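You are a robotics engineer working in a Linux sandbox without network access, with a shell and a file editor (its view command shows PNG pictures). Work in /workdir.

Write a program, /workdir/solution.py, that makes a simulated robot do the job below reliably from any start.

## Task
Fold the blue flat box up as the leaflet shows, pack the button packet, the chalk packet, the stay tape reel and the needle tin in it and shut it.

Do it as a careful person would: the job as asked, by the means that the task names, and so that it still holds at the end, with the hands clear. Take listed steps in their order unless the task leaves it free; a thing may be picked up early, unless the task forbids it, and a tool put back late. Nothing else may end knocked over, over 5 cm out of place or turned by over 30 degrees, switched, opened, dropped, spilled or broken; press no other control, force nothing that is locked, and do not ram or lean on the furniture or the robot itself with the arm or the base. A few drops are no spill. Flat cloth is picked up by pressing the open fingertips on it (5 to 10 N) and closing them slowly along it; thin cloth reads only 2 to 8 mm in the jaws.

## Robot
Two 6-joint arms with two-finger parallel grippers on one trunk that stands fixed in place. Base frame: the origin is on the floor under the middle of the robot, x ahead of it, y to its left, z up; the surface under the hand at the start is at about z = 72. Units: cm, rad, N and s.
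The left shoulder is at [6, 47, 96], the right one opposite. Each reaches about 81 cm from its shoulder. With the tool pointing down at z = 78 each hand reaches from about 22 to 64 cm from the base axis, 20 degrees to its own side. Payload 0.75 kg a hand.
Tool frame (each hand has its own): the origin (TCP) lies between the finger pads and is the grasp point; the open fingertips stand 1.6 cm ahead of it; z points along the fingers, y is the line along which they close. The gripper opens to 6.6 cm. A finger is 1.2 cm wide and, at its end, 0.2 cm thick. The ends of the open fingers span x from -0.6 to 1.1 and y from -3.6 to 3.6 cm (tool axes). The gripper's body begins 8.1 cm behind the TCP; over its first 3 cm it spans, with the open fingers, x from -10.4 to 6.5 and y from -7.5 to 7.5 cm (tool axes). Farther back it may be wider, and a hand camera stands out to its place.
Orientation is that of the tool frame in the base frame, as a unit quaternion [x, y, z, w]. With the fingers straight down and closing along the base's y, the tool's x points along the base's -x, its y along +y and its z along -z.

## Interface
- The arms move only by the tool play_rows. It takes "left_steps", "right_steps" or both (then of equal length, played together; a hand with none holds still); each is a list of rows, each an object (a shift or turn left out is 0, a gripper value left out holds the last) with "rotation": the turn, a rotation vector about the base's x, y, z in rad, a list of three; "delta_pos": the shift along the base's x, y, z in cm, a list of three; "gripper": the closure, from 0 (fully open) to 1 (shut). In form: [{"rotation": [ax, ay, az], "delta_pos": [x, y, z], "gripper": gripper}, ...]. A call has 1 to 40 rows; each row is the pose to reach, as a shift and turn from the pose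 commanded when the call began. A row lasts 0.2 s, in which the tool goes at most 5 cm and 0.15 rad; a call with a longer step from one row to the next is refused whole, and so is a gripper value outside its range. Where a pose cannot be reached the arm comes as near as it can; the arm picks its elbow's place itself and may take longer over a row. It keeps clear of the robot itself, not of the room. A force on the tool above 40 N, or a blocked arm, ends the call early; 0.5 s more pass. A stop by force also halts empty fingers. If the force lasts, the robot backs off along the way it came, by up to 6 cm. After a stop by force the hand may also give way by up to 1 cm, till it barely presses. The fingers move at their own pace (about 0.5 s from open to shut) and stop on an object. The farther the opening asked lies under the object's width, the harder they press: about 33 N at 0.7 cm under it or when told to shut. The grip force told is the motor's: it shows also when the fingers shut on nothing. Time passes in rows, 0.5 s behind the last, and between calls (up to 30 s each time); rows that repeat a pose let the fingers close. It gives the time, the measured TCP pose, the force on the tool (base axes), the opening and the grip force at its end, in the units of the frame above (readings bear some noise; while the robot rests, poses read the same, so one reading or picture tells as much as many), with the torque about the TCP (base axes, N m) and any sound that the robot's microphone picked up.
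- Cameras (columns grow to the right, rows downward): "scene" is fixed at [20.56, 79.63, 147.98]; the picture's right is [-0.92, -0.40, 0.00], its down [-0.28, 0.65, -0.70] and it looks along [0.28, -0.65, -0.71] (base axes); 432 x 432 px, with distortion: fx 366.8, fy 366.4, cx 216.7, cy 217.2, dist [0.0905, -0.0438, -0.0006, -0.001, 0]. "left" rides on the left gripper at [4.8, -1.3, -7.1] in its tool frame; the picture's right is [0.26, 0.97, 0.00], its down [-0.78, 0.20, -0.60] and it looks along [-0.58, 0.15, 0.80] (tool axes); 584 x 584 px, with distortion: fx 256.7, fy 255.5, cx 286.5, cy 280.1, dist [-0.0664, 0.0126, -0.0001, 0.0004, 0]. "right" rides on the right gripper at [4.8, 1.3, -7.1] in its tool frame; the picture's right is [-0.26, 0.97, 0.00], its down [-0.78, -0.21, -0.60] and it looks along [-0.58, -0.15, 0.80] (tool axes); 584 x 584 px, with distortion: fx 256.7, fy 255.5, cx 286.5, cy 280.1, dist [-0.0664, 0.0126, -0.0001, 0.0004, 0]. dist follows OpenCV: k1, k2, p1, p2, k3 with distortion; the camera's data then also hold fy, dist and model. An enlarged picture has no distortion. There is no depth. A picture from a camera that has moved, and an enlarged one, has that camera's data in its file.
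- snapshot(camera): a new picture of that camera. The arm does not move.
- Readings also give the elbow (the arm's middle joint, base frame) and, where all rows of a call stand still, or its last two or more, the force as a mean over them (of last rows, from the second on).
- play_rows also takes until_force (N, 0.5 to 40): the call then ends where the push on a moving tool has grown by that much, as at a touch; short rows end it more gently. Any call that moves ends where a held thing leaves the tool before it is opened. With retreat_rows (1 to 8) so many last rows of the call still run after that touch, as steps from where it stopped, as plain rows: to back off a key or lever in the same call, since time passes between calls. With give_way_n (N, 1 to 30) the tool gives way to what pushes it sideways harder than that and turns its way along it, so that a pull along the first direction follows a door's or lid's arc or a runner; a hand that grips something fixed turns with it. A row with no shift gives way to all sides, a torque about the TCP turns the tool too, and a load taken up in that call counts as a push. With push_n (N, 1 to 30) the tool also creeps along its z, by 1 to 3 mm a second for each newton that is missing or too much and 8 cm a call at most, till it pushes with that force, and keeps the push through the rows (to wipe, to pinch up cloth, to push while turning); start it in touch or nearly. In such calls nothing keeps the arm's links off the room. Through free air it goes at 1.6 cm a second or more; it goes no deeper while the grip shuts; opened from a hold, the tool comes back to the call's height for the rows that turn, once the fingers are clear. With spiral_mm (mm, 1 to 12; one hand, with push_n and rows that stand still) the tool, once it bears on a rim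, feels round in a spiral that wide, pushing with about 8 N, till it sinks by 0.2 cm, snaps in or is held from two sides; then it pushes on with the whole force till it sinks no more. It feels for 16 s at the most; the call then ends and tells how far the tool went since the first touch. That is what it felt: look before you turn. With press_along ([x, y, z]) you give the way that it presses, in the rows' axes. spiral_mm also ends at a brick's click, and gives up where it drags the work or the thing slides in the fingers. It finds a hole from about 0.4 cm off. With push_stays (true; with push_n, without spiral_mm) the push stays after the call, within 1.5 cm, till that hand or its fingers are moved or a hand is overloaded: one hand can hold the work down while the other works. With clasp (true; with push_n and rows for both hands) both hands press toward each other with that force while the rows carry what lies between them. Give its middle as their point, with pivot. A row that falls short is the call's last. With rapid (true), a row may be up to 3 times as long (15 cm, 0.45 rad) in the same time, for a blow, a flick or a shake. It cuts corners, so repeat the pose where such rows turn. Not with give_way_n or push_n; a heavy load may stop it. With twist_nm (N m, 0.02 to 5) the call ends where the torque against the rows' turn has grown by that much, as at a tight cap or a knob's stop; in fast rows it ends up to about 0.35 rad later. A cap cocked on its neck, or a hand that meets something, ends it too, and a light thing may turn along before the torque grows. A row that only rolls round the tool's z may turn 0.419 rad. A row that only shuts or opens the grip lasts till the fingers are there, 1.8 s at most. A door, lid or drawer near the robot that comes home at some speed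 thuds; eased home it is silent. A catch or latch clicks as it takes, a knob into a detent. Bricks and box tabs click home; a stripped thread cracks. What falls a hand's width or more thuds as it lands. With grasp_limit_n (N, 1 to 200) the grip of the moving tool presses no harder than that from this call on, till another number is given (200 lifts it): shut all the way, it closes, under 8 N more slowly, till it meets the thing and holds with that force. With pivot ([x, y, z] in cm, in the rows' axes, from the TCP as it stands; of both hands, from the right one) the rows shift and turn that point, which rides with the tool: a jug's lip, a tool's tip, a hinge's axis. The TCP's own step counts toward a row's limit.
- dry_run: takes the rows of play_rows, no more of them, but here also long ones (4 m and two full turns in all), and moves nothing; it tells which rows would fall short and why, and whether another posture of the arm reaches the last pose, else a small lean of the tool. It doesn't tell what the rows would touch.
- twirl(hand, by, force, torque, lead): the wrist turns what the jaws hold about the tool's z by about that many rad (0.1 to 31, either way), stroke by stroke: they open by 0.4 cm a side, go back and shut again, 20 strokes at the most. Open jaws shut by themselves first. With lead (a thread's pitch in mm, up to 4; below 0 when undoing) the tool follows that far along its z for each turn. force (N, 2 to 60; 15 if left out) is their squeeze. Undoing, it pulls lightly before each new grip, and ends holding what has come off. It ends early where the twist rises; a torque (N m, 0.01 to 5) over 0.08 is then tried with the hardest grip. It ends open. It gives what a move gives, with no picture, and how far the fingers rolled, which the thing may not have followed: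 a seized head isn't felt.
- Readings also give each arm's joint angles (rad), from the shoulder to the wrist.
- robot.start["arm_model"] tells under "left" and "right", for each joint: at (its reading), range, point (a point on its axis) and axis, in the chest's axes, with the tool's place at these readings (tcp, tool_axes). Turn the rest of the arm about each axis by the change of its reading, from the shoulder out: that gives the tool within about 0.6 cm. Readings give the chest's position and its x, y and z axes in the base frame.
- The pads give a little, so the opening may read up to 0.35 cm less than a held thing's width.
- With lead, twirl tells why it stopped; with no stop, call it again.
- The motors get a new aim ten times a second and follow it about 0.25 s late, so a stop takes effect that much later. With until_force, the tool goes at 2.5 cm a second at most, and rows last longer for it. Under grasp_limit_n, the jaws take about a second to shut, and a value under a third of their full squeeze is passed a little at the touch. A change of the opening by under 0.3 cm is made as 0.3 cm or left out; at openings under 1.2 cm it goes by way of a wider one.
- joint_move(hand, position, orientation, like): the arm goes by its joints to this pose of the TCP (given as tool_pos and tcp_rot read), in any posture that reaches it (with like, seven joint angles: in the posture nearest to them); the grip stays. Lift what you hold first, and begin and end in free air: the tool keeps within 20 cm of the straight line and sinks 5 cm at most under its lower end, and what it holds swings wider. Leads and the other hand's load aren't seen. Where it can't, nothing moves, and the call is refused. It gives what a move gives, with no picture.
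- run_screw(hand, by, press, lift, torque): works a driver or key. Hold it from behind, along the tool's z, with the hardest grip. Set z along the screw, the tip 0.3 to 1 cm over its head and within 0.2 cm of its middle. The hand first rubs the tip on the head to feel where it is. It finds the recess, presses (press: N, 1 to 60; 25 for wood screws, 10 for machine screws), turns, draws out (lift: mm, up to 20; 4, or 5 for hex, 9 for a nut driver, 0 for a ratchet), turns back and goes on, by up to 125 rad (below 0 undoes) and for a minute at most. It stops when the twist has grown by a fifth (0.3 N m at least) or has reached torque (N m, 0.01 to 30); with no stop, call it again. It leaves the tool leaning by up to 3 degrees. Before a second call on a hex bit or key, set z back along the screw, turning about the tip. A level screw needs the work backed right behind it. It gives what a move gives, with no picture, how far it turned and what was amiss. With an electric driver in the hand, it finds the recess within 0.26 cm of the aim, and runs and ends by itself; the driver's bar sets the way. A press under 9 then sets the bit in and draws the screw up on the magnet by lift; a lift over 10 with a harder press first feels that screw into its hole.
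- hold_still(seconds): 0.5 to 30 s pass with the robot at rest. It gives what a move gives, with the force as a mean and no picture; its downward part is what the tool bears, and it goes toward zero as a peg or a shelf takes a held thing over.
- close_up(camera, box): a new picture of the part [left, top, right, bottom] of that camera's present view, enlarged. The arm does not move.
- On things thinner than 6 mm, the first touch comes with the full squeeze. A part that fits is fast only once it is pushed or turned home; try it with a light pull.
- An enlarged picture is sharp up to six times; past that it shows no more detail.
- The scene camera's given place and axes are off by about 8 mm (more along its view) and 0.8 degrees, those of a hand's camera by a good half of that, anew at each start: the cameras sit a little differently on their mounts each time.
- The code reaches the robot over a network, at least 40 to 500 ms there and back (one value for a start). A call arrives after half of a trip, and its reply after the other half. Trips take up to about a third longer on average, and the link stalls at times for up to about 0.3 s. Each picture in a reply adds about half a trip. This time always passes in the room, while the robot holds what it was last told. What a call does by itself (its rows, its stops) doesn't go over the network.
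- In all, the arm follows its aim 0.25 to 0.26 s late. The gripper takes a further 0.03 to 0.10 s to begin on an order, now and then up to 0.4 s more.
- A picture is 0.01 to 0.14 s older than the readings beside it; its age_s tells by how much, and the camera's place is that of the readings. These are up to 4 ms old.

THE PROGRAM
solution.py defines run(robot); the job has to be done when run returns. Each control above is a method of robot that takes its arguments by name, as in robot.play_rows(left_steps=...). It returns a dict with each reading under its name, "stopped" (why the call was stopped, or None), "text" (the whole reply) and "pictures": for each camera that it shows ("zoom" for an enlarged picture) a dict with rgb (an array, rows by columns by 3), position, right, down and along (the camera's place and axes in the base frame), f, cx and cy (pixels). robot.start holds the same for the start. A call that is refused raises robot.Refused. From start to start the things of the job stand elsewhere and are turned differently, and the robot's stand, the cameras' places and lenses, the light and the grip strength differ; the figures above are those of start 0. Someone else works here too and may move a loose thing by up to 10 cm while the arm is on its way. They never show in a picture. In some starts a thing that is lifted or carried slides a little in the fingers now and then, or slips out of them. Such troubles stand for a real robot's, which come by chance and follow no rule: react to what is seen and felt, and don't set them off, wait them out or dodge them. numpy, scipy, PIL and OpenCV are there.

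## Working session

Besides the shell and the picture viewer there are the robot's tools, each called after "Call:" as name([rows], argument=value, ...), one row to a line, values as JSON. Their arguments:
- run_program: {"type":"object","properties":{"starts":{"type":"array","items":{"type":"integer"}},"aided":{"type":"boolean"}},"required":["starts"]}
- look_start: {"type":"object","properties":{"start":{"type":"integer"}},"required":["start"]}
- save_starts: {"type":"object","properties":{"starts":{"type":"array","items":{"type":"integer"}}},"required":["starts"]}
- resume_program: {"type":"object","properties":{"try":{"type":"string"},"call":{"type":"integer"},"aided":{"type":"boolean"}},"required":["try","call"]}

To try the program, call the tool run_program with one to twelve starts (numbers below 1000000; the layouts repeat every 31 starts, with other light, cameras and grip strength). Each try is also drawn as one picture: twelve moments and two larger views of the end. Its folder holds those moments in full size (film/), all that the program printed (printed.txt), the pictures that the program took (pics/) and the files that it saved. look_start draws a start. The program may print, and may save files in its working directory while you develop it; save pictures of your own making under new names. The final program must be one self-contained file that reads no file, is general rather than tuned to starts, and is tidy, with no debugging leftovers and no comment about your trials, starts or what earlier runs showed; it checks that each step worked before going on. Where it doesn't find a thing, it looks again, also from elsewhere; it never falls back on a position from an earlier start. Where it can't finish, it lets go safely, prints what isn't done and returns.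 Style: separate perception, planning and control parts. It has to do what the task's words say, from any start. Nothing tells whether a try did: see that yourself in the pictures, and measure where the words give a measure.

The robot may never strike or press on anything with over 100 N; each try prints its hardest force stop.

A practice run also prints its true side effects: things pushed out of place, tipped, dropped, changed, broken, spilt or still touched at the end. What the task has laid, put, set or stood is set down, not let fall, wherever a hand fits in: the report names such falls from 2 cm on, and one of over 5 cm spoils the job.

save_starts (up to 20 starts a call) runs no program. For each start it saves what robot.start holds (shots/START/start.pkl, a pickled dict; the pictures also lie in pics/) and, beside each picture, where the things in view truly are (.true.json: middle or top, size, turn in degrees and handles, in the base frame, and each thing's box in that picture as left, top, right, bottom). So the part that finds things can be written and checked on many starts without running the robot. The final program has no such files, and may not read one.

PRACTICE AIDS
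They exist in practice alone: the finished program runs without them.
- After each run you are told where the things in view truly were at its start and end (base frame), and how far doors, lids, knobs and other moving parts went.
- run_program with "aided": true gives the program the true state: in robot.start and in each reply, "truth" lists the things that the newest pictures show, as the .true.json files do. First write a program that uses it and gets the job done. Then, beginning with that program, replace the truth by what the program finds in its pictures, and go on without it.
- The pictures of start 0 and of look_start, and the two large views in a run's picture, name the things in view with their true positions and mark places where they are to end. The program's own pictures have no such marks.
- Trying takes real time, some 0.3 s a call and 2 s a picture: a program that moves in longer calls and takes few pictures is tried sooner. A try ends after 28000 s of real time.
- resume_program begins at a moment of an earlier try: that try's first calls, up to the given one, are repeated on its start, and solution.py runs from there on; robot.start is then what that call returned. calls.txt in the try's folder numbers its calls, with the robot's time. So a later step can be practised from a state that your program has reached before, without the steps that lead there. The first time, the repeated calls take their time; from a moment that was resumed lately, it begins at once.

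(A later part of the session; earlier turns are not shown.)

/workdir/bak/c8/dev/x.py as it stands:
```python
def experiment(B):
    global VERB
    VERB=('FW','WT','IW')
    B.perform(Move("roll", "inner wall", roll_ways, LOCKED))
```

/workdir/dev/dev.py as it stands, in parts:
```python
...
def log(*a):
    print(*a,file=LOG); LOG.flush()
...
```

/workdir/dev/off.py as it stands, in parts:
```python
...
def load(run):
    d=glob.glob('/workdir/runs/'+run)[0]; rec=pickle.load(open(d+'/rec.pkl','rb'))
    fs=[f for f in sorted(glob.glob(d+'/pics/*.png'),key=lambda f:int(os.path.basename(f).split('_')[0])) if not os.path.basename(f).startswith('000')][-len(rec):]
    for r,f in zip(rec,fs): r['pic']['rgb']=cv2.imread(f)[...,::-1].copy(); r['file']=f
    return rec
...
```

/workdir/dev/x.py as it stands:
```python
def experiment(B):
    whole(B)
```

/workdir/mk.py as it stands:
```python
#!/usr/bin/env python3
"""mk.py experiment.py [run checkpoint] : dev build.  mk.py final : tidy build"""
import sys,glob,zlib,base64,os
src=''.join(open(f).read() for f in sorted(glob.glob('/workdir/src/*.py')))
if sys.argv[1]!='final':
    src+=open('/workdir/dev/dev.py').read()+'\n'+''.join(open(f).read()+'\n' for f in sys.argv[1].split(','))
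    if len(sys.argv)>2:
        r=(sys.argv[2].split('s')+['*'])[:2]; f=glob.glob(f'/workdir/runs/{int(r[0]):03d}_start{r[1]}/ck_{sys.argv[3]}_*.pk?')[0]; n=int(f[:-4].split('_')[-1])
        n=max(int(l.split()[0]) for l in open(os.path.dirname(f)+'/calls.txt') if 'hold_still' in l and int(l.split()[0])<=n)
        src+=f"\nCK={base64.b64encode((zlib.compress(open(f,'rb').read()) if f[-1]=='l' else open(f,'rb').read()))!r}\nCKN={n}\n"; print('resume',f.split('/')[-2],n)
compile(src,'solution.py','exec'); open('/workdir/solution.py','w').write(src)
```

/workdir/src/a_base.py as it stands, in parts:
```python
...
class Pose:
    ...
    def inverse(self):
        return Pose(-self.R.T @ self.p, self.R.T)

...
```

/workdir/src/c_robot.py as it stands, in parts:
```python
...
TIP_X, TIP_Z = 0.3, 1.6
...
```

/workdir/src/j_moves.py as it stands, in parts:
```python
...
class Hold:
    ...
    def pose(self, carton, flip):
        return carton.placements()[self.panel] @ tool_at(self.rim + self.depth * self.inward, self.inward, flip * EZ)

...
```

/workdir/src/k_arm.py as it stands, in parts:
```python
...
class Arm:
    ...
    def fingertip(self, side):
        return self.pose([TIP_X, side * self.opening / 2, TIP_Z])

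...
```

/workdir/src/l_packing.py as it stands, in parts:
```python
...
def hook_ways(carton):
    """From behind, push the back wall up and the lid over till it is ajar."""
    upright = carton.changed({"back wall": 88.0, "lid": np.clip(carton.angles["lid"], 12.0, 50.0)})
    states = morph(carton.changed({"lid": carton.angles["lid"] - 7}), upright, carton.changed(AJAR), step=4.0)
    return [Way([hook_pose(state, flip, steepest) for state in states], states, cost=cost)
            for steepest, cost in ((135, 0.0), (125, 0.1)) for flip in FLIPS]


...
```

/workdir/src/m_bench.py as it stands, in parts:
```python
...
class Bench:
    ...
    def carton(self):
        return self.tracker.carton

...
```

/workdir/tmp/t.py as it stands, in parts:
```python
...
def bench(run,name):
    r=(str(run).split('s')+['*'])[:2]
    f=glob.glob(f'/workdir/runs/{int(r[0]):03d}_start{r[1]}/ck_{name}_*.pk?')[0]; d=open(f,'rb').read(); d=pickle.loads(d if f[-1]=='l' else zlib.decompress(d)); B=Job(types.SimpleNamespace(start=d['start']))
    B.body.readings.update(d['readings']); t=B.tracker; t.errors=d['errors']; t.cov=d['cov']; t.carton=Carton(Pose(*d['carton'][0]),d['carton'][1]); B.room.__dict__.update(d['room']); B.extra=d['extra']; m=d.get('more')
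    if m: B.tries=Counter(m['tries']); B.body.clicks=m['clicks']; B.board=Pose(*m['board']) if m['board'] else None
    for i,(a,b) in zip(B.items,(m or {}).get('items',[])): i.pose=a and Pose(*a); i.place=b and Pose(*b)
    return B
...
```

```bash
cd /workdir && cat tmp/p2.out; cat > lg.sh <<'E'
#!/bin/bash
# compact log
cat /workdir/runs/$1/log.txt | grep -v "the held thing left the tool\|force on the tool changed by" | sed -E 's/ (FW|WT|IW|LS|RS|LFE|RFE)90\??( |$)/ /g; s/ (FW|WT|IW|LS|RS|LFE|RFE)90\??( |$)/ /g; s/ [LR]BE(8[3-9]|9[0-2])\??( |$)/ /g;s/ [LR]BE(8[3-9]|9[0-2])\??( |$)/ /g' | cut -c1-${2:-150}
E
chmod +x lg.sh; for d in $(ls runs | tail -2); do echo == $d; ./lg.sh $d; done
```

```text
0 >(39,-4,-14) cal  bu:r28 e0.65 z8  ch:r15 e0.64 z8  st:r15 e0.79 z8  ne:r0 e0.69 z8 | 27s
1 >(34,4,-2) cal  ne:r28 e0.32 z8  bu:r28 e0.62 z8  st:r15 e0.52 z8  ch:r15 e0.81 z8 | 18s
2 >(32,8,-4) cal  ne:r28 e0.42 z8  st:l28 e0.52 z8  ch:r28 e0.58 z8  bu:r15 e0.59 z8 | 28s
3 >(30,12,-1)  bu:l15 e0.35 z8 cal  ne:r15 e0.29 z8  ch:r28 e0.34 z8  st:l28 e0.45 z8 | 21s
4 >(30,10,5) cal  bu:r28 e0.31 z8  ch:r28 e0.37 z8  ne:l28 e0.70 z8  st:r15 e0.52 z8 | 23s
5 >(37,-2,-9) cal  ne:r28 e0.58 z8  bu:r15 e0.67 z8  st:r15 e0.77 z8  ch:r0 e0.69 z8 | 25s
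6 >(50,34,25)  ch:l28 e0.12 z8  st:l28 e0.31 z8  ne:l15 e0.59 z8  bu:l15 e0.73 z8 | no place was found for the box that both hands reach 20s
7 >(32,4,-2) cal  ch:r28 e0.42 z8  st:r15 e0.48 z8  bu:r15 e0.60 z8  ne:r15 e0.61 z8 | 23s
8  bu:l28 e0.33 z8  ne:l28 e0.67 z8  st:l15 e0.71 z8  ch:l0 e0.62 z8 | no place was found for the box that both hands reach 6s
9 >(32,12,-4) cal  st:r28 e0.30 z8  ne:l15 e0.45 z8  bu:r28 e0.54 z8 TOP ch:r28 e0.15 z8 | 27s
10  bu:l28 e0.64 z13  ne:l15 e0.65 z8  ch:l0 e0.90 z8  st:l0 e0.67 z8 | no place was found for the box that both hands reach 7s
11 >(32,6,-2) cal  bu:r28 e0.27 z8  ne:r28 e0.57 z8  st:r28 e0.66 z8  ch:r15 e0.57 z8 | 25s
12  bu:l15 e0.65 z8  ch:l15 e0.68 z8  ne:l0 e0.89 z8  st:l0 e0.65 z8 | >(50,0,-7) 8s
13 >(32,10,-3) cal  ne:r28 e0.25 z8  ch:r28 e0.43 z8  bu:r28 e0.67 z8  st:l28 e0.61 z8 | 24s
14 >(30,14,-3)  ne:l28 e0.27 z8  ch:l28 e0.37 z8  bu:l15 e0.60 z8  st:l0 e0.60 z8 | 15s
15 >(35,0,-8) cal  ch:r28 e0.56 z8  ne:r15 e0.62 z8  st:r15 e0.75 z8  bu:r0 e0.64 z8 | 20s
16 >(37,-2,-12) cal  ne:r28 e0.62 z8  bu:r15 e0.59 z8  st:r15 e0.80 z8  ch:r0 e0.69 z8 | 22s
17 >(32,8,1) cal  bu:r28 e0.41 z8  ne:r28 e0.49 z8  ch:r15 e0.58 z8 >(32,8,-7)  st:r28 e0.17 z8 | 25s
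18 >(36,4,-4) cal  bu:r28 e0.17 z8  st:r28 e0.49 z8  ne:r28 e0.63 z8  ch:r15 e0.59 z8 | 14s
19 >(32,4,-3) cal  ch:r28 e0.43 z8  bu:r28 e0.67 z8  ne:r15 e0.81 z8  st:r15 e0.63 z8 | 18s
== 070_start62
(44.2,19.4,26)[0.3,0.3,-0] 
m00 #21 pry LS e(1, 0.52) v2:0.99 (44.4,19.5,26)[0.3,0.3,0] LS25
m01 #48 pry LS e(1, 0.46) v2:0.99 (43.8,18.1,26)[0.4,0.3,0] LS42
m02 #74 pry RS e(0, 0.41) v2:0.99 (43.0,17.7,26)[0.4,0.4,0] LS40 RS23
m03 #104 pinch LS e(2, 0.23) v2:0.98 (43.6,17.3,25)[0.4,0.3,1] LS84 RS23
m04 #123 pry RS e(0, 0.48) v2:0.95 (41.1,16.5,23)[0.3,0.3,-0] LS84 RS53
m05 #146 pinch RS e(5, 0.64) v2:0.94 (40.8,16.0,24)[0.4,0.4,0] LS83 RS82
m06 #163 pinch RBE e(1, 0.57) v2:0.95 (41.6,15.9,25)[0.4,0.3,1] LS83 RS82 
m07 #184 pinch >(46,41,-103) e(2, 0.36) v2:0.98 (45.8,40.8,-103)[0.2,0.3,0] LS83 RS82 
m08 #201 pinch LFE e(1, 0.99) v2:0.95 (46.6,40.8,-99)[0.3,0.2,0] LS81 LFE83 RS83 
m09 #224 pinch LBE e(0, 0.37) v2:0.91 (46.3,41.1,-98)[0.2,0.3,-0] LS82 LFE85 RS82 
m10 #246 pinch RFE e(0, 0.99) v2:0.92 (47.1,40.4,-103)[0.3,0.3,0] LS82 LFE84 RS79 RFE84 
m11 #268 pinch >(36,44,-175) e(1, 1.0) v2:0.94 (35.3,44.2,-175)[0.3,0.3,0] LS82 LFE84 RS79 RFE84 
m12 #286 pinch FW e(1, 0.6) v2:0.89 (35.2,44.3,-175)[0.2,0.3,0] FW52 LS82 LFE88 RS79 RFE87 
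m13 #311 pinch WT e(1, 0.92) v2:0.88 (35.2,43.6,-175)[0.2,0.3,-0] FW52/43 WT37/51 LS81 LFE88 LBE92/90 RS79 RFE88 
   REFUSED joint_move was refused: it found no way there; nothing moved {'position': array([24.25, 41.54, 87.08]), 'like': array([ 1.02, -0.28,  0.  ,
   REFUSED joint_move was refused: it found no way there; nothing moved {'position': array([24.25, 41.54, 87.08]), 'like': array([ 1.02, -0.28,  0.  ,
   REFUSED joint_move was refused: it found no way there; nothing moved {'position': array([24.25, 41.54, 87.08]), 'like': array([ 1.02, -0.28,  0.  ,
m14 #332 roll IW e(1, 0.8) v2:0.93 (35.5,43.6,-173)[0.2,0.3,0] WT90/78 IW90/101 LBE93/90 RBE90/87
   ! 374 play_rows  ['heard: click, click']
m15 #369 press WT e(1, 1.0) v2:0.96 (35.4,43.5,-174)[0.3,0.4,1] LS90 
m16 #385 pry LLW e(0, 0.86) v2:0.90 (35.3,43.9,-174)[0.2,0.2,-0] LS90 LLW12 
m17 #411 pry LLW e(0, 0.96) v2:0.92 (32.0,43.7,-175)[0.2,0.1,1] LS90 LLW45 
m18 #436 pinch LLW e(3, 0.63) glance 0.16 v2:0.91 (31.8,43.4,-176)[0.3,0.3,1] LS90 LLW82 
m19 #455 pry FLAP e(1, 0.93) v2:0.85 (32.1,44.9,-178)[0.3,0.2,-0] FLAP13? LLW84 
m20 #481 pry FLAP e(1, 0.97) v2:0.94 (32.1,46.1,-178)[0.3,0.3,0] FLAP46 LLW83 
m21 #507 pinch FLAP e(2, 0.77) v2:0.90 (32.4,46.2,-179)[0.3,0.4,1] FLAP64 LLW82 
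m22 #526 pinch >(41,35,13) e(3, 0.82) v2:0.92 (41.4,35.1,14)[0.3,0.3,0] FLAP64? LLW82? 
m23 #543 pry RLW e(0, 0.49) v2:0.91 (40.6,34.7,14)[0.2,0.4,-0] FLAP65? LLW82? RLW18?
m24 #567 pry RLW e(0, 1.0) v2:0.90 (39.6,34.2,15)[0.3,0.4,-0] FLAP65? LLW82? RLW34?
m25 #595 pinch RLW e(4, 0.45) glance 0.16 MISHAP:play/lead v2:0.91 (36.5,33.7,18)[0.2,0.2,0] FLAP65 LLW81 RLW31
m26 #613 pry RLW e(1, 0.44) v2:0.90 (35.8,33.1,21)[0.2,0.3,0] FLAP64? LLW82? RLW36?
m27 #631 pinch >(37,33,13) e(0, 1.0) v2:0.87 (37.3,33.1,12)[0.2,0.4,-0] FLAP63? LLW82? RLW36?
m28 #649 pinch RLW e(3, 0.7) v2:0.87 (36.6,33.1,11)[0.3,0.4,-0] FLAP64? LLW83? RLW85?
m29 #669 pinch BW e(0, 0.91) v2:0.88 (36.3,33.7,10)[0.4,0.4,0] BW39 FLAP64? LLW83? RBE86/89 RLW85?
checkpoint folded 692
  #695 spot button r r15 0.98 at [ 58.9 -23.8  72.8] err [-1.  -1.1  0. ] 0 
  #695 spot needle r r15 0.97 at [ 54.2 -30.5  72.8] err [-0.6 -0.8  0. ]  
  #695 spot chalk  r r15 0.90 at [ 47.3 -25.5  72.8] err [-0.6 -0.9  0. ] 0 
  #695 spot stay t r r15 0.96 at [ 52.4 -18.7  72.8] err [-0.6 -1.1  0. ]  
m30 #697 pinch >(39,-4,-14) e(3, 0.54) v2:0.95 (39.1,-3.3,-14)[0.4,0.1,0] BW38 FLAP64? LLW82 RLW85?
#726 calibrated [-0.1  0.4  0.1  1.4 -2.7 -3.4] [ 0.21 -0.37 -0.53] sd [0.24 0.15 0.16 0.08 0.07 0.46] (39.7,-3.1,-13)[-0.2,-0.1,-1] FW89 BW39 FLAP63?
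  #728 spot button r r15 0.97 at [ 59.6 -22.3  72.8] err [-0.3  0.4  0. ] 2 
  #728 spot needle r r15 0.97 at [ 54.8 -29.1  72.8] err [0.  0.6 0. ]  
  #728 spot chalk  r r15 0.87 at [ 48.  -24.3  72.8] err [0.1 0.3 0. ] 2 
  #728 spot stay t r r15 0.97 at [ 52.9 -17.3  72.8] err [-0.1  0.3  0. ]  
t31 #729 button packet right lean 28 e0.56 to [3.9 3.6 0.2]
  #731 spot button r r6 0.90 at [ 60.  -22.4  72.8] err [0.  0.3 0. ] 0 
  #747 spot button r r6 0.61 NO T(44.1,-0.4,73.1 y165 t0)
  #747 spot button r r2 0.99 at [44.  -0.3 72.3] err [-0.1  0.1  0. ] 2 IN [3.7 3.8 0.3]
    e(3, 0.54) glance 0.19 T(44.1,-0.4,73.1 y165 t0) (39.6,-3.2,-13)[0.0,-0.0,-1] BW39 FLAP63? LLW81? RLW86?
t32 #748 needle tin right lean 15 e0.64 to [-3.9  3.6  0.2]
  #751 spot needle r r6 0.99 at [ 55.  -29.5  72.8] err [0.2 0.2 0. ]  
  #767 spot needle r r6 0.97 at [36.   1.3 72.3] err [-0.   0.1  0. ]  IN [-4.5  3.5  0.3]
    e(3, 0.54) T(36.0,1.2,73.1 y130 t0) (39.6,-3.1,-13)[-0.2,-0.1,-1] BW39 FLAP63? LLW82 RLW86?
t33 #768 stay tape reel right lean 15 e0.76 to [ 3.9 -2.2  0.1]
  #770 spot stay t r r6 0.98 at [ 53.  -17.4  72.8] err [-0.   0.2  0. ]  
  #787 spot stay t r r6 0.98 at [ 52.6 -17.4  72.8] err [0.  0.2 0. ]  
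    e(3, 0.54) MOVED T(52.6,-17.6,73.6 y144 t0) (39.4,-3.1,-14)[-0.0,-0.1,0] BW39 FLAP63? LLW82? RLW86?
t34 #790 stay tape reel right lean 15 e0.62 to [ 3.9 -2.2  0.1]
  #792 spot stay t r r6 0.98 at [ 52.7 -17.5  72.8] err [0.1 0.1 0. ]  
  #810 spot stay t r r6 0.99 at [42.5 -6.  72.3] err [-0.   0.1  0. ]  IN [ 3.7 -2.   0.3]
    e(3, 0.54) T(42.5,-6.1,73.1 y130 t0) (39.4,-3.1,-14)[-0.0,-0.1,-0] BW39 FLAP63? LLW82? RLW86?
t35 #811 chalk packet right lean 0 e0.66 to [-3.9 -2.2  0.1]
  #814 spot chalk  r r6 0.97 at [ 48.2 -24.   72.8] err [0.3 0.5 0. ] 0 
  #831 spot chalk  r r6 0.95 at [ 48.  -24.2  72.8] err [0.4 0.5 0. ] 0 
    e(3, 0.54) MOVED T(47.6,-24.7,73.6 y143 t0) (39.4,-3.1,-14)[0.0,-0.1,0] BW39 FLAP63? LLW82? RLW85?
t36 #834 chalk packet right lean 0 e0.66 to [-3.9 -2.2  0.2]
  #836 spot chalk  r r6 0.96 at [ 48.  -24.1  72.8] err [0.4 0.6 0. ] 0 
  #850 spot chalk  r r6 0.95 at [ 48.  -24.4  72.8] err [0.4 0.4 0. ] -2 
    e(3, 0.54) MOVED T(47.6,-24.8,73.6 y143 t0) (39.4,-3.1,-14)[-0.0,-0.1,0] BW39 FLAP62? LLW82? RLW85?
t37 #853 chalk packet right lean 0 e0.66 to [-3.9 -2.2  0.1]
  #855 spot chalk  r r6 0.96 at [ 47.9 -24.3  72.8] err [0.3 0.5 0. ] 0 
  #869 spot chalk  r r6 0.96 at [ 48.1 -24.4  72.8] err [0.4 0.6 0. ] 0 
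    e(3, 0.54) MOVED T(47.7,-25.0,73.6 y142 t0) (39.4,-3.1,-14)[-0.0,-0.1,0] BW39 FLAP62? LLW82? RLW85?
t38 #872 chalk packet right lean 0 e0.66 to [-3.9 -2.2  0.1]
  #874 spot chalk  r r6 0.96 at [ 48.1 -24.4  72.8] err [0.4 0.6 0. ] 0 
  #890 spot chalk  r r6 0.96 at [ 47.8 -24.6  72.8] err [0.3 0.6 0. ] 2 
    e(3, 0.54) MOVED T(47.5,-25.2,73.6 y141 t0) (39.4,-3.1,-14)[-0.0,-0.1,0] BW39 FLAP62? LLW82? RLW85?
t39 #893 chalk packet right lean 0 e0.66 to [-3.9 -2.2  0.2]
  #895 spot chalk  r r6 0.96 at [ 47.8 -24.7  72.8] err [0.3 0.5 0. ] 0 
  #909 spot chalk  r r6 0.97 at [ 47.8 -24.7  72.8] err [0.3 0.6 0. ] 2 
    e(3, 0.54) MOVED T(47.5,-25.3,73.6 y141 t0) (39.4,-3.1,-14)[-0.0,-0.1,0] BW39 FLAP62? LLW82? RLW85?
t40 #912 chalk packet right lean 0 e0.66 to [-3.9 -2.2  0.1]
  #914 spot chalk  r r6 0.96 at [ 47.8 -24.9  72.8] err [0.3 0.4 0. ] 0 
  #930 spot chalk  r r6 0.96 at [ 48.2 -24.9  72.8] err [0.4 0.5 0. ] 2 
    e(3, 0.54) MOVED T(47.8,-25.4,73.6 y140 t0) (39.4,-3.1,-14)[-0.0,-0.1,0] BW39 FLAP62? LLW82? RLW85?
t41 #933 chalk packet right lean 0 e0.66 to [-3.9 -2.2  0.2]
  #935 spot chalk  r r6 0.97 at [ 48.2 -24.8  72.8] err [0.4 0.6 0. ] 0 
  #950 spot chalk  r r6 0.98 at [35.3 -4.2 72.3] err [0.4 0.6 0. ] 0 IN [-4.  -2.4  0.3]
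    e(3, 0.54) glance 0.38 T(34.9,-4.8,73.1 y75 t0) (39.8,-2.9,-14)[-0.4,-0.3,-0] BW39 FLAP62? LLW82? RLW85?
  #952 spot button r r2 0.39 NO T(43.9,-0.4,73.1 y165 t0)
  #952 spot needle r r2 0.97 at [36.2  1.5 72.3] err [0.2 0.3 0. ]  IN [-4.5  3.4  0.3]
  #952 spot chalk  r r2 0.99 at [35.2 -4.5 72.3] err [0.3 0.3 0. ] 0 IN [-4.  -2.6  0.3]
  #952 spot stay t r r2 0.98 at [42.8 -5.6 72.3] err [0.3 0.5 0. ]  IN [ 3.6 -1.9  0.3]
  #954 spot button r r2 0.98 at [43.8  0.  72.3] err [-0.1  0.4  0. ] 0 IN [3.2 3.8 0.3]
checkpoint packed 955
c42 #956 close
   #972 see ['125:0.90+0.92'] BW89 LID36 FLAP62 | BW=90 LID=35 FLAP=63 LLW=82 RLW=84
   #984 see ['177:0.73+0.42', '124:0.77+0.05'] BW96 LID81 FLAP68 | BW=64 LID=21 FLAP=64 LLW=82 RLW=84
    e(0, 0.67) glance 0.18 e(1, 0.8) glance 0.16 125/63? 125/63 115/102 118/96 118/64 118/64 118/64 86/64? 85/64? 85/64? 85/64 85/64 85/64? 85/64?
    v2:0.74 BW45 LID19 FLAP62 | BW=47 LID=17 FLAP=63 LLW=82 RLW=84 (37.4,-9.6,-14)[-0.2,-0.0,0] FW9
c43 #998 close
   #1013 see ['132:0.91+0.92'] BW90 LID42 FLAP63 | BW=91 LID=41 FLAP=63 LLW=82 RLW=84
   #1025 see ['177:0.56+0.55', '124:0.65+0.12'] BW96 LID81 FLAP92 | BW=66 LID=24 FLAP=68 LLW=81 RLW=84
   ! 1027 play_rows stopped in row 11 (right hand): the force on the tool passed its limit at 42 N (the readings are from after the stop); the command
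    e(0, 0.67) e(1, 0.61) 132/63 132/63 131/110 132/124 132/107 129/100 130/69 126/69 121/69 122/69 90/68 90/68 90/68? MISHAP:play/trace
    v2:0.80 BW45 LID22 FLAP66 | BW=46 LID=21 FLAP=68 LLW=81 RLW=84 (36.3,-14.9,-17)[-0.3,0.0,-0] FW
c44 #1038 close
   #1054 see ['132:0.86+0.94'] BW90 LID41 FLAP69 | BW=91 LID=42 FLAP=68 LLW=81 RLW=84
   #1066 see ['177:0.51+0.49', '153:0.19+0.09'] BW100 LID76 FLAP93 | BW=64 LID=23 FLAP=71 LLW=81 RLW=84
   ! 1068 play_rows stopped in row 10 (right hand): the force on the tool passed its limit at 48 N (the readings are from after the stop); the command
    e(0, 0.65) e(1, 0.25) 132/68 132/68 131/118 132/124 132/110 132/103 132/71 130/71 130/71 129/76 88/71 87/71 87/71? MISHAP:play/trace
    v2:0.79 BW46 LID22 FLAP69 | BW=46 LID=21 FLAP=71 LLW=81 RLW=84 (33.8,-21.0,-13)[-0.5,0.1,-1] FW
#1077 LET GO no place was found for the box that both hands reach
#1088 LET GO no place was found for the box that both hands reach
#1099 LET GO the lid would not stay down
TROUBLE the lid would not stay down
end #1109 clock 1992.1 real 2600
== 070_start67
(41.5,18.3,-25)[0.6,0.4,0] 
m00 #21 pry LS e(1, 0.48) v2:0.97 (42.0,18.0,-24)[0.6,0.5,-0] LS16
m01 #47 pry LS e(0, 0.41) v2:0.93 (42.3,18.1,-24)[0.6,0.4,1] LS35
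m02 #73 pinch >(42,38,-112) e(5, 0.76) MISHAP:play/lead v2:0.98 (44.1,17.3,-42)[0.5,0.3,1] LS32/27
m03 #90 pry LS e(2, 0.56) v2:0.97 (45.0,16.4,-42)[0.6,0.4,1] LS34
m04 #108 pinch >(42,38,-114) e(5, 0.99) MISHAP:play/lead v2:0.97 (40.6,33.4,-111)[0.4,0.4,0] LS31
m05 #125 pry LS e(0, 0.99) v2:0.90 (40.1,32.0,-111)[0.4,0.4,0] LS40
m06 #145 pinch LS e(1, 0.71) v2:0.98 (40.0,32.0,-111)[0.5,0.4,1] LS84
m07 #164 pry RS e(1, 0.99) v2:0.98 (40.3,32.6,-112)[0.4,0.4,1] LS84 RS11
m08 #189 pry RS e(1, 0.99) v2:0.97 (40.4,33.3,-113)[0.5,0.4,0] LS84 RS30
m09 #215 pry RS e(1, 0.99) v2:0.94 (41.2,35.2,-114)[0.4,0.4,0] LS84 RS38
m10 #234 pinch RS e(0, 0.78) v2:0.97 (40.6,35.5,-114)[0.4,0.4,1] LS83 RS84
m11 #254 pinch LFE e(1, 0.99) v2:0.92 (41.4,35.5,-111)[0.4,0.4,0] LS85/83 LFE87 RS85
m12 #275 pinch LBE e(0, 0.38) v2:0.95 (41.0,36.4,-115)[0.4,0.4,1] LS84 LFE89 RS84
m13 #297 pinch RFE e(0, 0.39) v2:0.92 (41.5,35.7,-119)[0.4,0.4,0] LS84? LFE87 RS81 RFE83
m14 #320 pinch >(40,36,1) e(1, 1.0) v2:0.96 (39.6,35.7,1)[0.3,0.3,1] LS85 LFE88 RS82 RFE84
m15 #338 pinch RBE e(1, 0.7) v2:0.94 (40.2,35.3,4)[0.3,0.3,1] LS85 LFE88 RS81 RFE85 
m16 #360 pinch FW e(1, 0.45) v2:0.92 (40.3,35.3,5)[0.4,0.4,0] FW52 LS85 LFE88 RS80 RFE87 
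m17 #384 pinch WT e(0, 0.64) v2:0.89 (39.3,37.1,6)[0.3,0.5,1] FW43 WT57 LS86 LFE88 RS81 RFE88 
m18 #405 roll IW e(0, 0.87) MISHAP:roll/perform v2:0.92 (38.7,39.9,5)[0.4,0.4,1] FW53 WT53/59 IW17/11 LS86/84 RS84 RFE89 
m19 #431 roll IW e(0, 0.87) MISHAP:roll/perform v2:0.92 (37.6,42.8,5)[0.4,0.4,1] FW53 WT54/59 IW16/11 LS86/84 RS84 RFE89 
m20 #457 roll IW e(0, 0.87) MISHAP:roll/perform v2:0.93 (37.0,45.2,5)[0.3,0.3,0] FW53? WT60? IW11 LS85 RS85 
m21 #481 roll IW e(0, 0.87) MISHAP:roll/perform v2:0.94 (36.5,47.4,4)[0.3,0.4,1] FW51? WT60? IW12 LS85 RS85 RFE89? 
   ! 520 play_rows stopped in row 5 (left hand): the force on the tool passed its limit at 46 N (the readings are from after the stop); the commanded 
m22 #504 roll IW e(0, 0.87) MISHAP:play/roll v2:0.90 (36.4,49.4,4)[0.2,0.3,-0] FW52? WT46/59 IW28/12 LS85 LFE88 RS85 RFE88 
m23 #529 roll IW e(0, 0.84) MISHAP:roll/perform v2:0.94 (35.7,52.2,4)[0.2,0.3,1] FW53 WT49/59 IW23/13 LS85 RS85 
m24 #552 roll IW  v2:0.94 (35.7,52.2,4)[0.2,0.3,1] FW53 WT49/59 IW23/13 LS85 RS85 
#552 LET GO the inner wall would not go where it should
m25 #563 roll IW  v2:0.90 (35.7,52.1,4)[0.2,0.4,1] FW52? WT61? IW12 LS86 RS85 RFE89 
#563 LET GO the inner wall would not go where it should
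m26 #575 roll IW  v2:0.90 (35.7,52.2,4)[0.2,0.3,1] FW51? WT61? IW14 LS86/84 RS85 
#575 LET GO the inner wall would not go where it should
m27 #586 roll IW  v2:0.91 (35.7,52.1,4)[0.2,0.4,1] FW51? WT59? IW15 LS86 RS85 
TROUBLE the inner wall would not go where it should
end #586 clock 1099.3 real 1388
```

```bash
cd /workdir && cat > tmp/h.py <<'E'
exec(open('/workdir/tmp/t.py').read())
run,ck,a,b=sys.argv[1:5]; a,b=int(a),int(b)
B=bench(run,ck); r=run.split('s'); C=pickle.load(open(glob.glob(f'/workdir/runs/{int(r[0]):03d}_start{r[1]}/calls.pkl')[0],'rb')); H=B.carton.pose; I=H.inverse()
for i in range(a,b):
    c,args,rep=C[i]; B.body.readings.update(rep)
    if c!='play_rows': continue
    arm=B.left if 'left_steps' in args else B.right
    t=[I(arm.fingertip(s)) for s in(1,-1)]; t.sort(key=lambda v:-v[2])
    print(i+1,arm.hand[0],*[v.round(1) for v in t],f'el {np.degrees(np.arcsin(-arm.pose.R[2,2])):.0f}','F',(H.R.T@arm.force).round(),arm.opening)
if len(sys.argv)>5:
    w=hook_ways(B.carton)[1]; print([I(w.poses[-1]([TIP_X,s*2.75,TIP_Z])).round(1) for s in(1,-1)])
E
python3 tmp/h.py 70s62 c42 957 982 1; python3 tmp/h.py 70s67 m18 408 428;  ./sheet.py -q -r 070_start62 _see -s 330 -c 4
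```

```text
958 r [ 0.2 -8.8  3.5] [ 0.2 -9.   3.4] el 55 F [-3. -3.  4.] 0.28
959 r [ 0.  -8.1  2.9] [ 0.  -8.3  2.8] el 55 F [-3. -4.  1.] 0.28
960 l [ 0.1 21.8  7.8] [ 0.1 25.6  3.9] el 45 F [-1.  0.  1.] 5.5
961 l [-0.2 21.7  7.5] [-0.3 25.5  3.6] el 45 F [-2. -0.  1.] 5.5
962 l [-0.3 21.6  7.4] [-0.3 25.5  3.5] el 45 F [-4.  1.  1.] 5.5
963 l [0.2 6.9 9.4] [ 0.1 10.8  5.6] el 45 F [-5.  3.  3.] 5.48
964 l [0.9 4.3 8. ] [0.8 8.3 4.2] el 47 F [-4.  5.  3.] 5.48
965 r [ -0.3 -11.2   6.5] [ -0.3 -11.4   6.3] el 55 F [ 3.  5. -3.] 0.28
967 r [  0.1 -11.9  14.2] [  0.  -16.1  12.2] el 65 F [-0. -1. -3.] 4.64
970 r [ 0.3 -4.  14. ] [ 0.3 -8.5 12.9] el 76 F [ -3. -10.  -0.] 4.58
971 r [-0.9 -5.1 10.9] [-0.9 -9.2  9.8] el 74 F [-0. -1.  3.] 4.28
972 r [-1.4 -5.6  8.7] [-1.4 -8.5  7.2] el 63 F [ 4.  5. -2.] 3.26
973 r [-0.4 -4.8 10.5] [-0.4 -6.6  8.6] el 43 F [-1.  0.  1.] 2.66
974 r [-0.5 -6.   7.6] [-0.5 -7.5  6.1] el 43 F [-1.  1.  2.] 2.06
975 r [-0.6 -7.   6.5] [-0.6 -9.5  4.8] el 56 F [-1. -2. -1.] 3.04
976 r [-0.6 -7.   6.3] [ -0.7 -10.8   4.2] el 61 F [-1. -1. -3.] 4.36
977 r [-0.4 -6.5  6.7] [ -0.4 -10.3   4.5] el 60 F [-1. -3.  1.] 4.36
978 r [-0.4 -3.4 13.7] [-0.4 -7.9 12.5] el 76 F [-1. -4. -1.] 4.68
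979 r [ -0.8 -12.   14.7] [ -0.8 -16.2  12.7] el 65 F [ 3.  5. -2.] 4.68
982 r [ -0.5 -10.5   8.6] [ -0.5 -14.3   6.4] el 59 F [0. 2. 2.] 4.36
[array([0. , 7.6, 4.1]), array([0. , 3.5, 7.9])]
409 l [ -0.  -10.5   9.2] [-0.  -8.6  8.8] el 80 F [-1.  1.  1.] 2.0
410 l [ -0.2 -10.5   8.9] [-0.2 -8.6  8.6] el 80 F [-4.  2.  1.] 2.0
411 l [  0.2 -11.4   6.5] [ 0.2 -9.5  6.2] el 80 F [-2.  2.  2.] 2.0
412 l [  0.2 -10.6   6.3] [  0.2 -10.4   6.3] el 80 F [ 2. -0.  2.] 0.18
413 l [-0.  -7.6  6.9] [-0.  -7.5  6.8] el 49 F [ 1. -0.  2.] 0.18
414 l [-0.4 -4.7  5.8] [-0.4 -4.6  5.7] el 17 F [-1. -1.  4.] 0.18
415 l [-0.4 -4.7  5.8] [-0.4 -4.6  5.6] el 16 F [-3.  0.  5.] 0.18
416 l [-0.4 -4.7  5.7] [-0.4 -4.7  5.5] el 16 F [-3.  0.  8.] 0.18
417 l [-0.4 -4.7  5.6] [-0.4 -4.7  5.5] el 16 F [-0.  0.  9.] 0.18
418 l [-0.4 -4.6  4.9] [-0.4 -3.9  3.2] el 22 F [-0.  0.  6.] 1.77
419 l [-0.1 -4.6  4.9] [-0.1 -2.6  2.8] el 45 F [-1. -0. 10.] 2.91
420 l [-0.  -4.6  4.9] [-0.  -1.7  3.8] el 70 F [-5. -1. 15.] 3.15
421 l [ 0.  -1.5  4.9] [ 0.  -4.6  4.8] el 88 F [-9.  0. 23.] 3.04
422 l [ 0.6 -4.   4.7] [ 0.6 -4.   4.7] el 88 F [-7.  4. 31.] 0.0
423 l [ 0.4 -3.9  4.8] [ 0.4 -3.9  4.8] el 89 F [ 0. -1.  3.] 0.0
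424 l [ 0.4 -4.8  4.9] [ 0.4 -2.8  4.8] el 89 F [ 0. -1.  4.] 2.0
425 l [-0.2 -4.4  8. ] [-0.2 -2.4  8. ] el 89 F [-0.  0. -3.] 2.0
426 l [ 0.7 -7.  12.3] [ 0.6 -0.4 12.1] el 89 F [-1.  0. -2.] 6.55
/workdir/runs/070_start62 12
```

View /workdir/tmp/s.png

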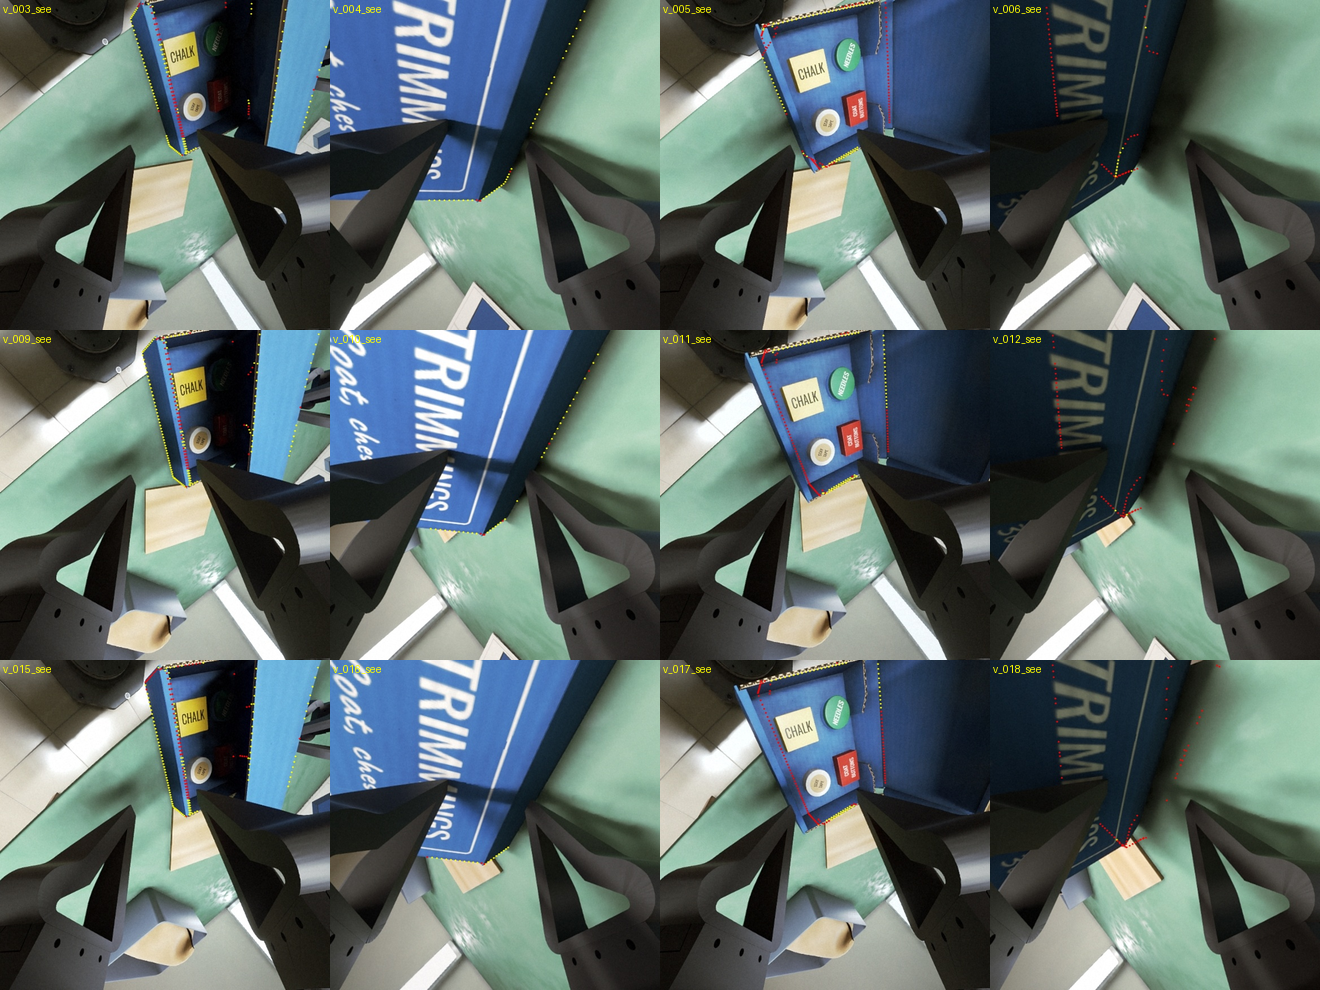

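```bash
cd /workdir && python3 tmp/h.py 70s62 m14 338 356; echo;  python3 tmp/h.py 60s33 m19 440 456; echo; python3 tmp/h.py 70s67 m19 434 448; python3 tmp/h.py 70s67 m17 387 401; sed -i 's/^def experiment(B):/def experiment(B):\n    global VERB\n    VERB=("FW","WT","IW")\n    B.perform(Move("roll", "inner wall", roll_ways, LOCKED)); return/' dev/x.py; ./mk.py dev/pk.py,dev/x.py 70s67 m18
```

```text
339 l [ -0.2 -10.4   6.7] [ -0.2 -10.6   6.7] el 90 F [-2. -2.  2.] 0.18
340 l [ 0.3 -4.8  5.9] [ 0.3 -4.8  5.7] el 17 F [ 1. -1.  3.] 0.18
341 l [ 0.3 -4.8  5.8] [ 0.3 -4.8  5.7] el 17 F [ 2. -1.  7.] 0.18
342 l [ 0.3 -4.8  5.8] [ 0.3 -4.8  5.6] el 16 F [ 4. -1. 10.] 0.18
343 l [ 0.4 -4.8  5.7] [ 0.4 -4.8  5.5] el 16 F [-1. -1. 10.] 0.18
344 l [ 0.6 -4.6  4.8] [ 0.6 -3.9  3.1] el 21 F [0. 2. 6.] 1.84
345 l [ 0.  -4.5  4.8] [ 0.  -2.7  2.9] el 45 F [-1.  1.  7.] 2.64
346 l [ 0.  -4.5  4.8] [-0.  -1.7  3.7] el 70 F [ 2.  0. 13.] 3.04
347 l [-0.1 -1.4  4.6] [-0.1 -4.3  4.4] el 87 F [ 4. -2. 18.] 2.96
348 l [-0.3 -4.   4.4] [-0.3 -4.   4.4] el 88 F [ 1.  4. 11.] 0.0
349 l [-0.2 -4.4  4.4] [-0.2 -4.4  4.4] el 66 F [ 1.  2. 12.] 0.0
350 l [-0.2 -6.8  5.3] [-0.2 -4.5  4.2] el 65 F [-2.  2. 13.] 2.52
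351 l [-0.2 -9.8  5.9] [-0.2 -4.3  4.1] el 72 F [-3.  3. 13.] 5.72
352 l [-0.2 -9.5  4.2] [-0.2 -4.6  3.7] el 84 F [-0.  1. 22.] 4.94
353 l [ 0.9 -4.7  1.2] [ 1.  -8.2  1.2] el 88 F [1. 0. 1.] 3.56
354 l [ 0.2 -7.8  1.1] [ 0.2 -5.1  1.1] el 90 F [ 1. -1. -1.] 2.72
355 l [ 0.2 -5.   1.1] [ 0.2 -7.7  1. ] el 90 F [ 2. -0.  1.] 2.72
356 l [ 0.  -7.1  1.1] [ 0.  -6.3  1.1] el 90 F [ 1.  2. -0.] 0.84

441 l [ 0.1 -9.6  6.9] [  0.1 -11.5   6.9] el 90 F [1. 0. 1.] 1.95
442 l [  0.1 -10.6   6.9] [  0.1 -10.8   6.9] el 90 F [-2. -1.  2.] 0.2
443 l [ 0.1 -7.4  7.3] [ 0.1 -7.2  7.2] el 54 F [-3. -1.  2.] 0.2
444 l [ 0.2 -4.2  6.2] [ 0.2 -4.1  6. ] el 17 F [ 3. -0.  4.] 0.2
445 l [ 0.1 -4.2  6. ] [ 0.1 -4.1  5.8] el 17 F [3. 0. 4.] 0.2
446 l [ 0.1 -4.2  5.9] [ 0.1 -4.1  5.8] el 17 F [3. 1. 6.] 0.2
447 l [ 0.  -4.2  5.9] [ 0.  -4.2  5.7] el 16 F [5. 1. 8.] 0.2
448 l [ 0.2 -4.3  5.8] [ 0.2 -4.2  5.6] el 16 F [-3. -0.  7.] 0.2
449 l [ 0.2 -4.2  5.7] [ 0.2 -4.1  5.5] el 16 F [-0. -1. 12.] 0.23
450 l [ 0.3 -3.9  4.9] [ 0.4 -3.4  3.3] el 20 F [ 1. -0. 12.] 1.68
451 l [ 0.2 -3.7  3.9] [ 0.2 -2.2  2.5] el 46 F [-3. -0.  1.] 2.05
452 l [ 0.3 -3.4  4.4] [ 0.3 -1.2  3.6] el 70 F [ 0.  0. -1.] 2.35
453 l [-0.2 -1.7  5.5] [-0.2 -4.   5.2] el 83 F [4. 3. 3.] 2.33
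454 l [-0.2 -3.6  4.6] [-0.2 -3.6  4.6] el 83 F [3. 4. 4.] 0.0
455 l [ 0.1 -4.1  4.1] [ 0.1 -4.1  4.1] el 72 F [-3. -2.  1.] 0.0
456 l [ 0.2 -5.7  5.2] [ 0.2 -3.2  4.4] el 72 F [ 1. -0. -0.] 2.58

435 l [-0.1 -8.1  9.4] [-0.1 -6.4  8.3] el 57 F [-1.  1.  1.] 2.08
436 l [-0.3 -9.6  6.8] [-0.4 -7.8  5.7] el 57 F [-2.  0.  2.] 2.08
437 l [-0.1 -8.9  6.4] [-0.1 -8.8  6.3] el 57 F [-3.  1.  1.] 0.18
438 l [-0.  -5.1  6.1] [-0.  -5.1  5.9] el 17 F [-2.  0.  2.] 0.18
439 l [-0.  -5.2  5.9] [-0.  -5.1  5.7] el 17 F [-2. -0.  3.] 0.18
440 l [ 0.  -5.2  5.7] [ 0.  -5.1  5.5] el 17 F [-2. -2.  3.] 0.18
441 l [ 0.  -5.2  5.6] [ 0.  -5.1  5.4] el 17 F [-3. -0.  6.] 0.18
442 l [ 0.  -5.2  5.5] [ 0.  -5.2  5.4] el 16 F [-3. -1.  7.] 0.18
443 l [ 0.1 -5.3  5.5] [ 0.1 -5.2  5.3] el 16 F [-3. -0. 12.] 0.18
444 l [ 0.1 -5.3  5.4] [ 0.1 -5.2  5.3] el 16 F [ 0. -1.  8.] 0.18
445 l [-0.3 -4.8  4.9] [-0.3 -4.2  3.4] el 22 F [ 1. -1.  6.] 1.64
446 l [ 0.  -4.4  4.9] [ 0.  -2.5  3. ] el 45 F [0. 0. 8.] 2.65
447 l [ 0.1 -4.4  4.9] [ 0.  -1.6  3.9] el 70 F [-2.  0. 15.] 3.04
448 l [ 0.1 -1.2  5. ] [ 0.1 -4.4  4.9] el 87 F [-11.   5.  28.] 3.15
388 l [ -0.3 -13.    8.5] [ -0.3 -14.6   7.2] el 51 F [ 1. -1. -2.] 2.03
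389 l [ -0.1 -13.    8.8] [ -0.1 -14.6   7.5] el 52 F [ 1. -4. -3.] 2.03
390 l [-0.  -9.5  4.7] [ -0.  -11.1   3.5] el 53 F [ 4. -5. -4.] 2.03
391 l [  0.  -10.1   4.2] [  0.  -10.3   4.1] el 52 F [ 1. -1. -0.] 0.21
392 l [  0.1 -10.2   4.3] [  0.1 -10.5   4.2] el 78 F [ 3. -1.  2.] 0.23
393 l [  0.  -10.4   4.3] [  0.  -10.2   4.3] el 74 F [ 2. -2.  3.] 0.23
394 l [  0.1 -10.1   4.5] [ 0.1 -9.9  4.3] el 48 F [ 1. -2.  6.] 0.21
395 l [-0.1 -9.3  3.9] [-0.1 -9.2  3.7] el 28 F [-1. -2. 10.] 0.21
397 l [-0.4 -9.6  2.8] [-0.4 -9.4  2.8] el 81 F [-3.  2.  3.] 0.21
398 l [ -0.4 -10.5   2.9] [-0.4 -8.3  2.6] el 81 F [-4.  3.  2.] 2.21
399 l [-0.7 -9.8  8.3] [-0.7 -7.6  8. ] el 82 F [-0. -0. -3.] 2.21
400 l [ -0.3 -11.8  12.2] [-0.3 -5.3 11.2] el 81 F [ 0. -1. -2.] 6.58
resume 070_start67 405
```

Call:
resume_program(try="070_start67", call=405, aided=true)

```text
start 67: the program ran to its end; ended at 861 s after 25 calls; force stops 0; side effects: none; picture: runs/071_start67/film.png
truly, at the start (base frame, cm): blue flat box middle [42.1, 18.7, 72.1], turned -25.0 degrees; button packet middle [38.5, -17.8, 73.6], turned -119.0 degrees; blue flat box inside top [42.2, 18.8, 72.3], turned -25.0 degrees; chalk packet middle [41.8, -29.6, 73.6], turned -119.0 degrees; stay tape reel middle [34.3, -25.3, 73.6], turned -119.0 degrees; needle tin middle [46.0, -22.1, 73.6], turned -119.0 degrees; blue flat box wall top middle [36.9, 7.3, 72.1], turned to -0.0 degrees (shut 90.0, open 0.0); blue flat box inner wall middle [35.8, 4.9, 72.1], turned to 0.0 degrees (shut 90.0, open 0.0); blue flat box front wall middle [38.1, 9.8, 72.1], turned to -0.0 degrees (shut 90.0, open 0.0); blue flat box left front ear middle [27.5, 14.4, 72.1], turned to -0.0 degrees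 (shut 90.0, open 0.0); blue flat box right front ear middle [48.4, 4.8, 72.1], turned to -0.0 degrees (shut 90.0, open 0.0); blue flat box left side middle [31.6, 23.5, 72.1], turned to 0.0 degrees (shut 90.0, open 0.0); blue flat box right side middle [52.6, 13.9, 72.1], turned to 0.0 degrees (shut 90.0, open 0.0); trimmings board middle [40.1, -23.7, 72.4], turned -119.0 degrees; blue flat box back wall middle [46.2, 27.6, 72.1], turned to -0.0 degrees (shut 90.0, open 0.0); blue flat box left back ear middle [35.7, 32.3, 72.1], turned to 0.0 degrees (shut 90.0, open 0.0)
truly, at the end (base frame, cm): blue flat box middle [38.0, 40.0, 72.2], turned 5.0 degrees; button packet middle [38.5, -17.8, 73.6], turned -119.0 degrees; blue flat box inside top [38.0, 40.2, 72.3], turned 5.0 degrees; chalk packet middle [41.8, -29.6, 73.6], turned -119.0 degrees; stay tape reel middle [34.3, -25.3, 73.6], turned -119.0 degrees; needle tin middle [46.0, -22.1, 73.6], turned -119.0 degrees; blue flat box right side middle [47.3, 40.9, 74.5], turned to 84.2 degrees (shut 90.0, open 0.0); blue flat box inner wall middle [38.8, 30.9, 78.6], turned to 1.5 degrees (shut 90.0, open 0.0); blue flat box right front ear middle [45.1, 33.5, 74.8], turned to 89.0 degrees (shut 90.0, open 0.0); blue flat box right back ear middle [44.1, 47.8, 74.7], turned to 86.9 degrees (shut 90.0, open 0.0); blue flat box wall top middle [38.9, 29.9, 76.2], turned to 59.1 degrees (shut 90.0, open 0.0); blue flat box front wall middle [38.8, 31.2, 74.0], turned to 51.8 degrees (shut 90.0, open 0.0); blue flat box left front ear middle [32.2, 32.4, 74.8], turned to 90.4 degrees (shut 90.0, open 0.0); blue flat box back wall middle [37.1, 49.7, 72.2], turned to -0.0 degrees (shut 90.0, open 0.0); blue flat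 box left back ear middle [30.6, 46.7, 74.8], turned to 84.9 degrees (shut 90.0, open 0.0); blue flat box left side middle [28.6, 39.2, 74.5], turned to 83.6 degrees (shut 90.0, open 0.0)
truly, parts that move: blue flat box wall top turns from 90 (shut) to 0 (open) degrees: -0 at the start, -0 to 101 on the way, 59.1 at the end; blue flat box inner wall turns from 90 (shut) to 0 (open) degrees: 0 at the start, 0 to 14.6 on the way, 1.5 at the end; blue flat box front wall turns from 90 (shut) to 0 (open) degrees: -0 at the start, -0 to 90.8 on the way, 51.8 at the end; blue flat box left front ear turns from 90 (shut) to 0 (open) degrees: -0 at the start, -7 to 151.2 on the way, 90.4 at the end; blue flat box right front ear turns from 90 (shut) to 0 (open) degrees: -0 at the start, -9.1 to 148.9 on the way, 89 at the end; blue flat box left side turns from 90 (shut) to 0 (open) degrees: 0 at the start, 0 to 139.5 on the way, 83.6 at the end; blue flat box right side turns from 90 (shut) to 0 (open) degrees: 0 at the start, 0 to 140.5 on the way, 84.2 at the end; blue flat box back wall turns from 90 (shut) to 0 (open) degrees: -0 at the start, -1.5 to 1 on the way, -0 at the end
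```

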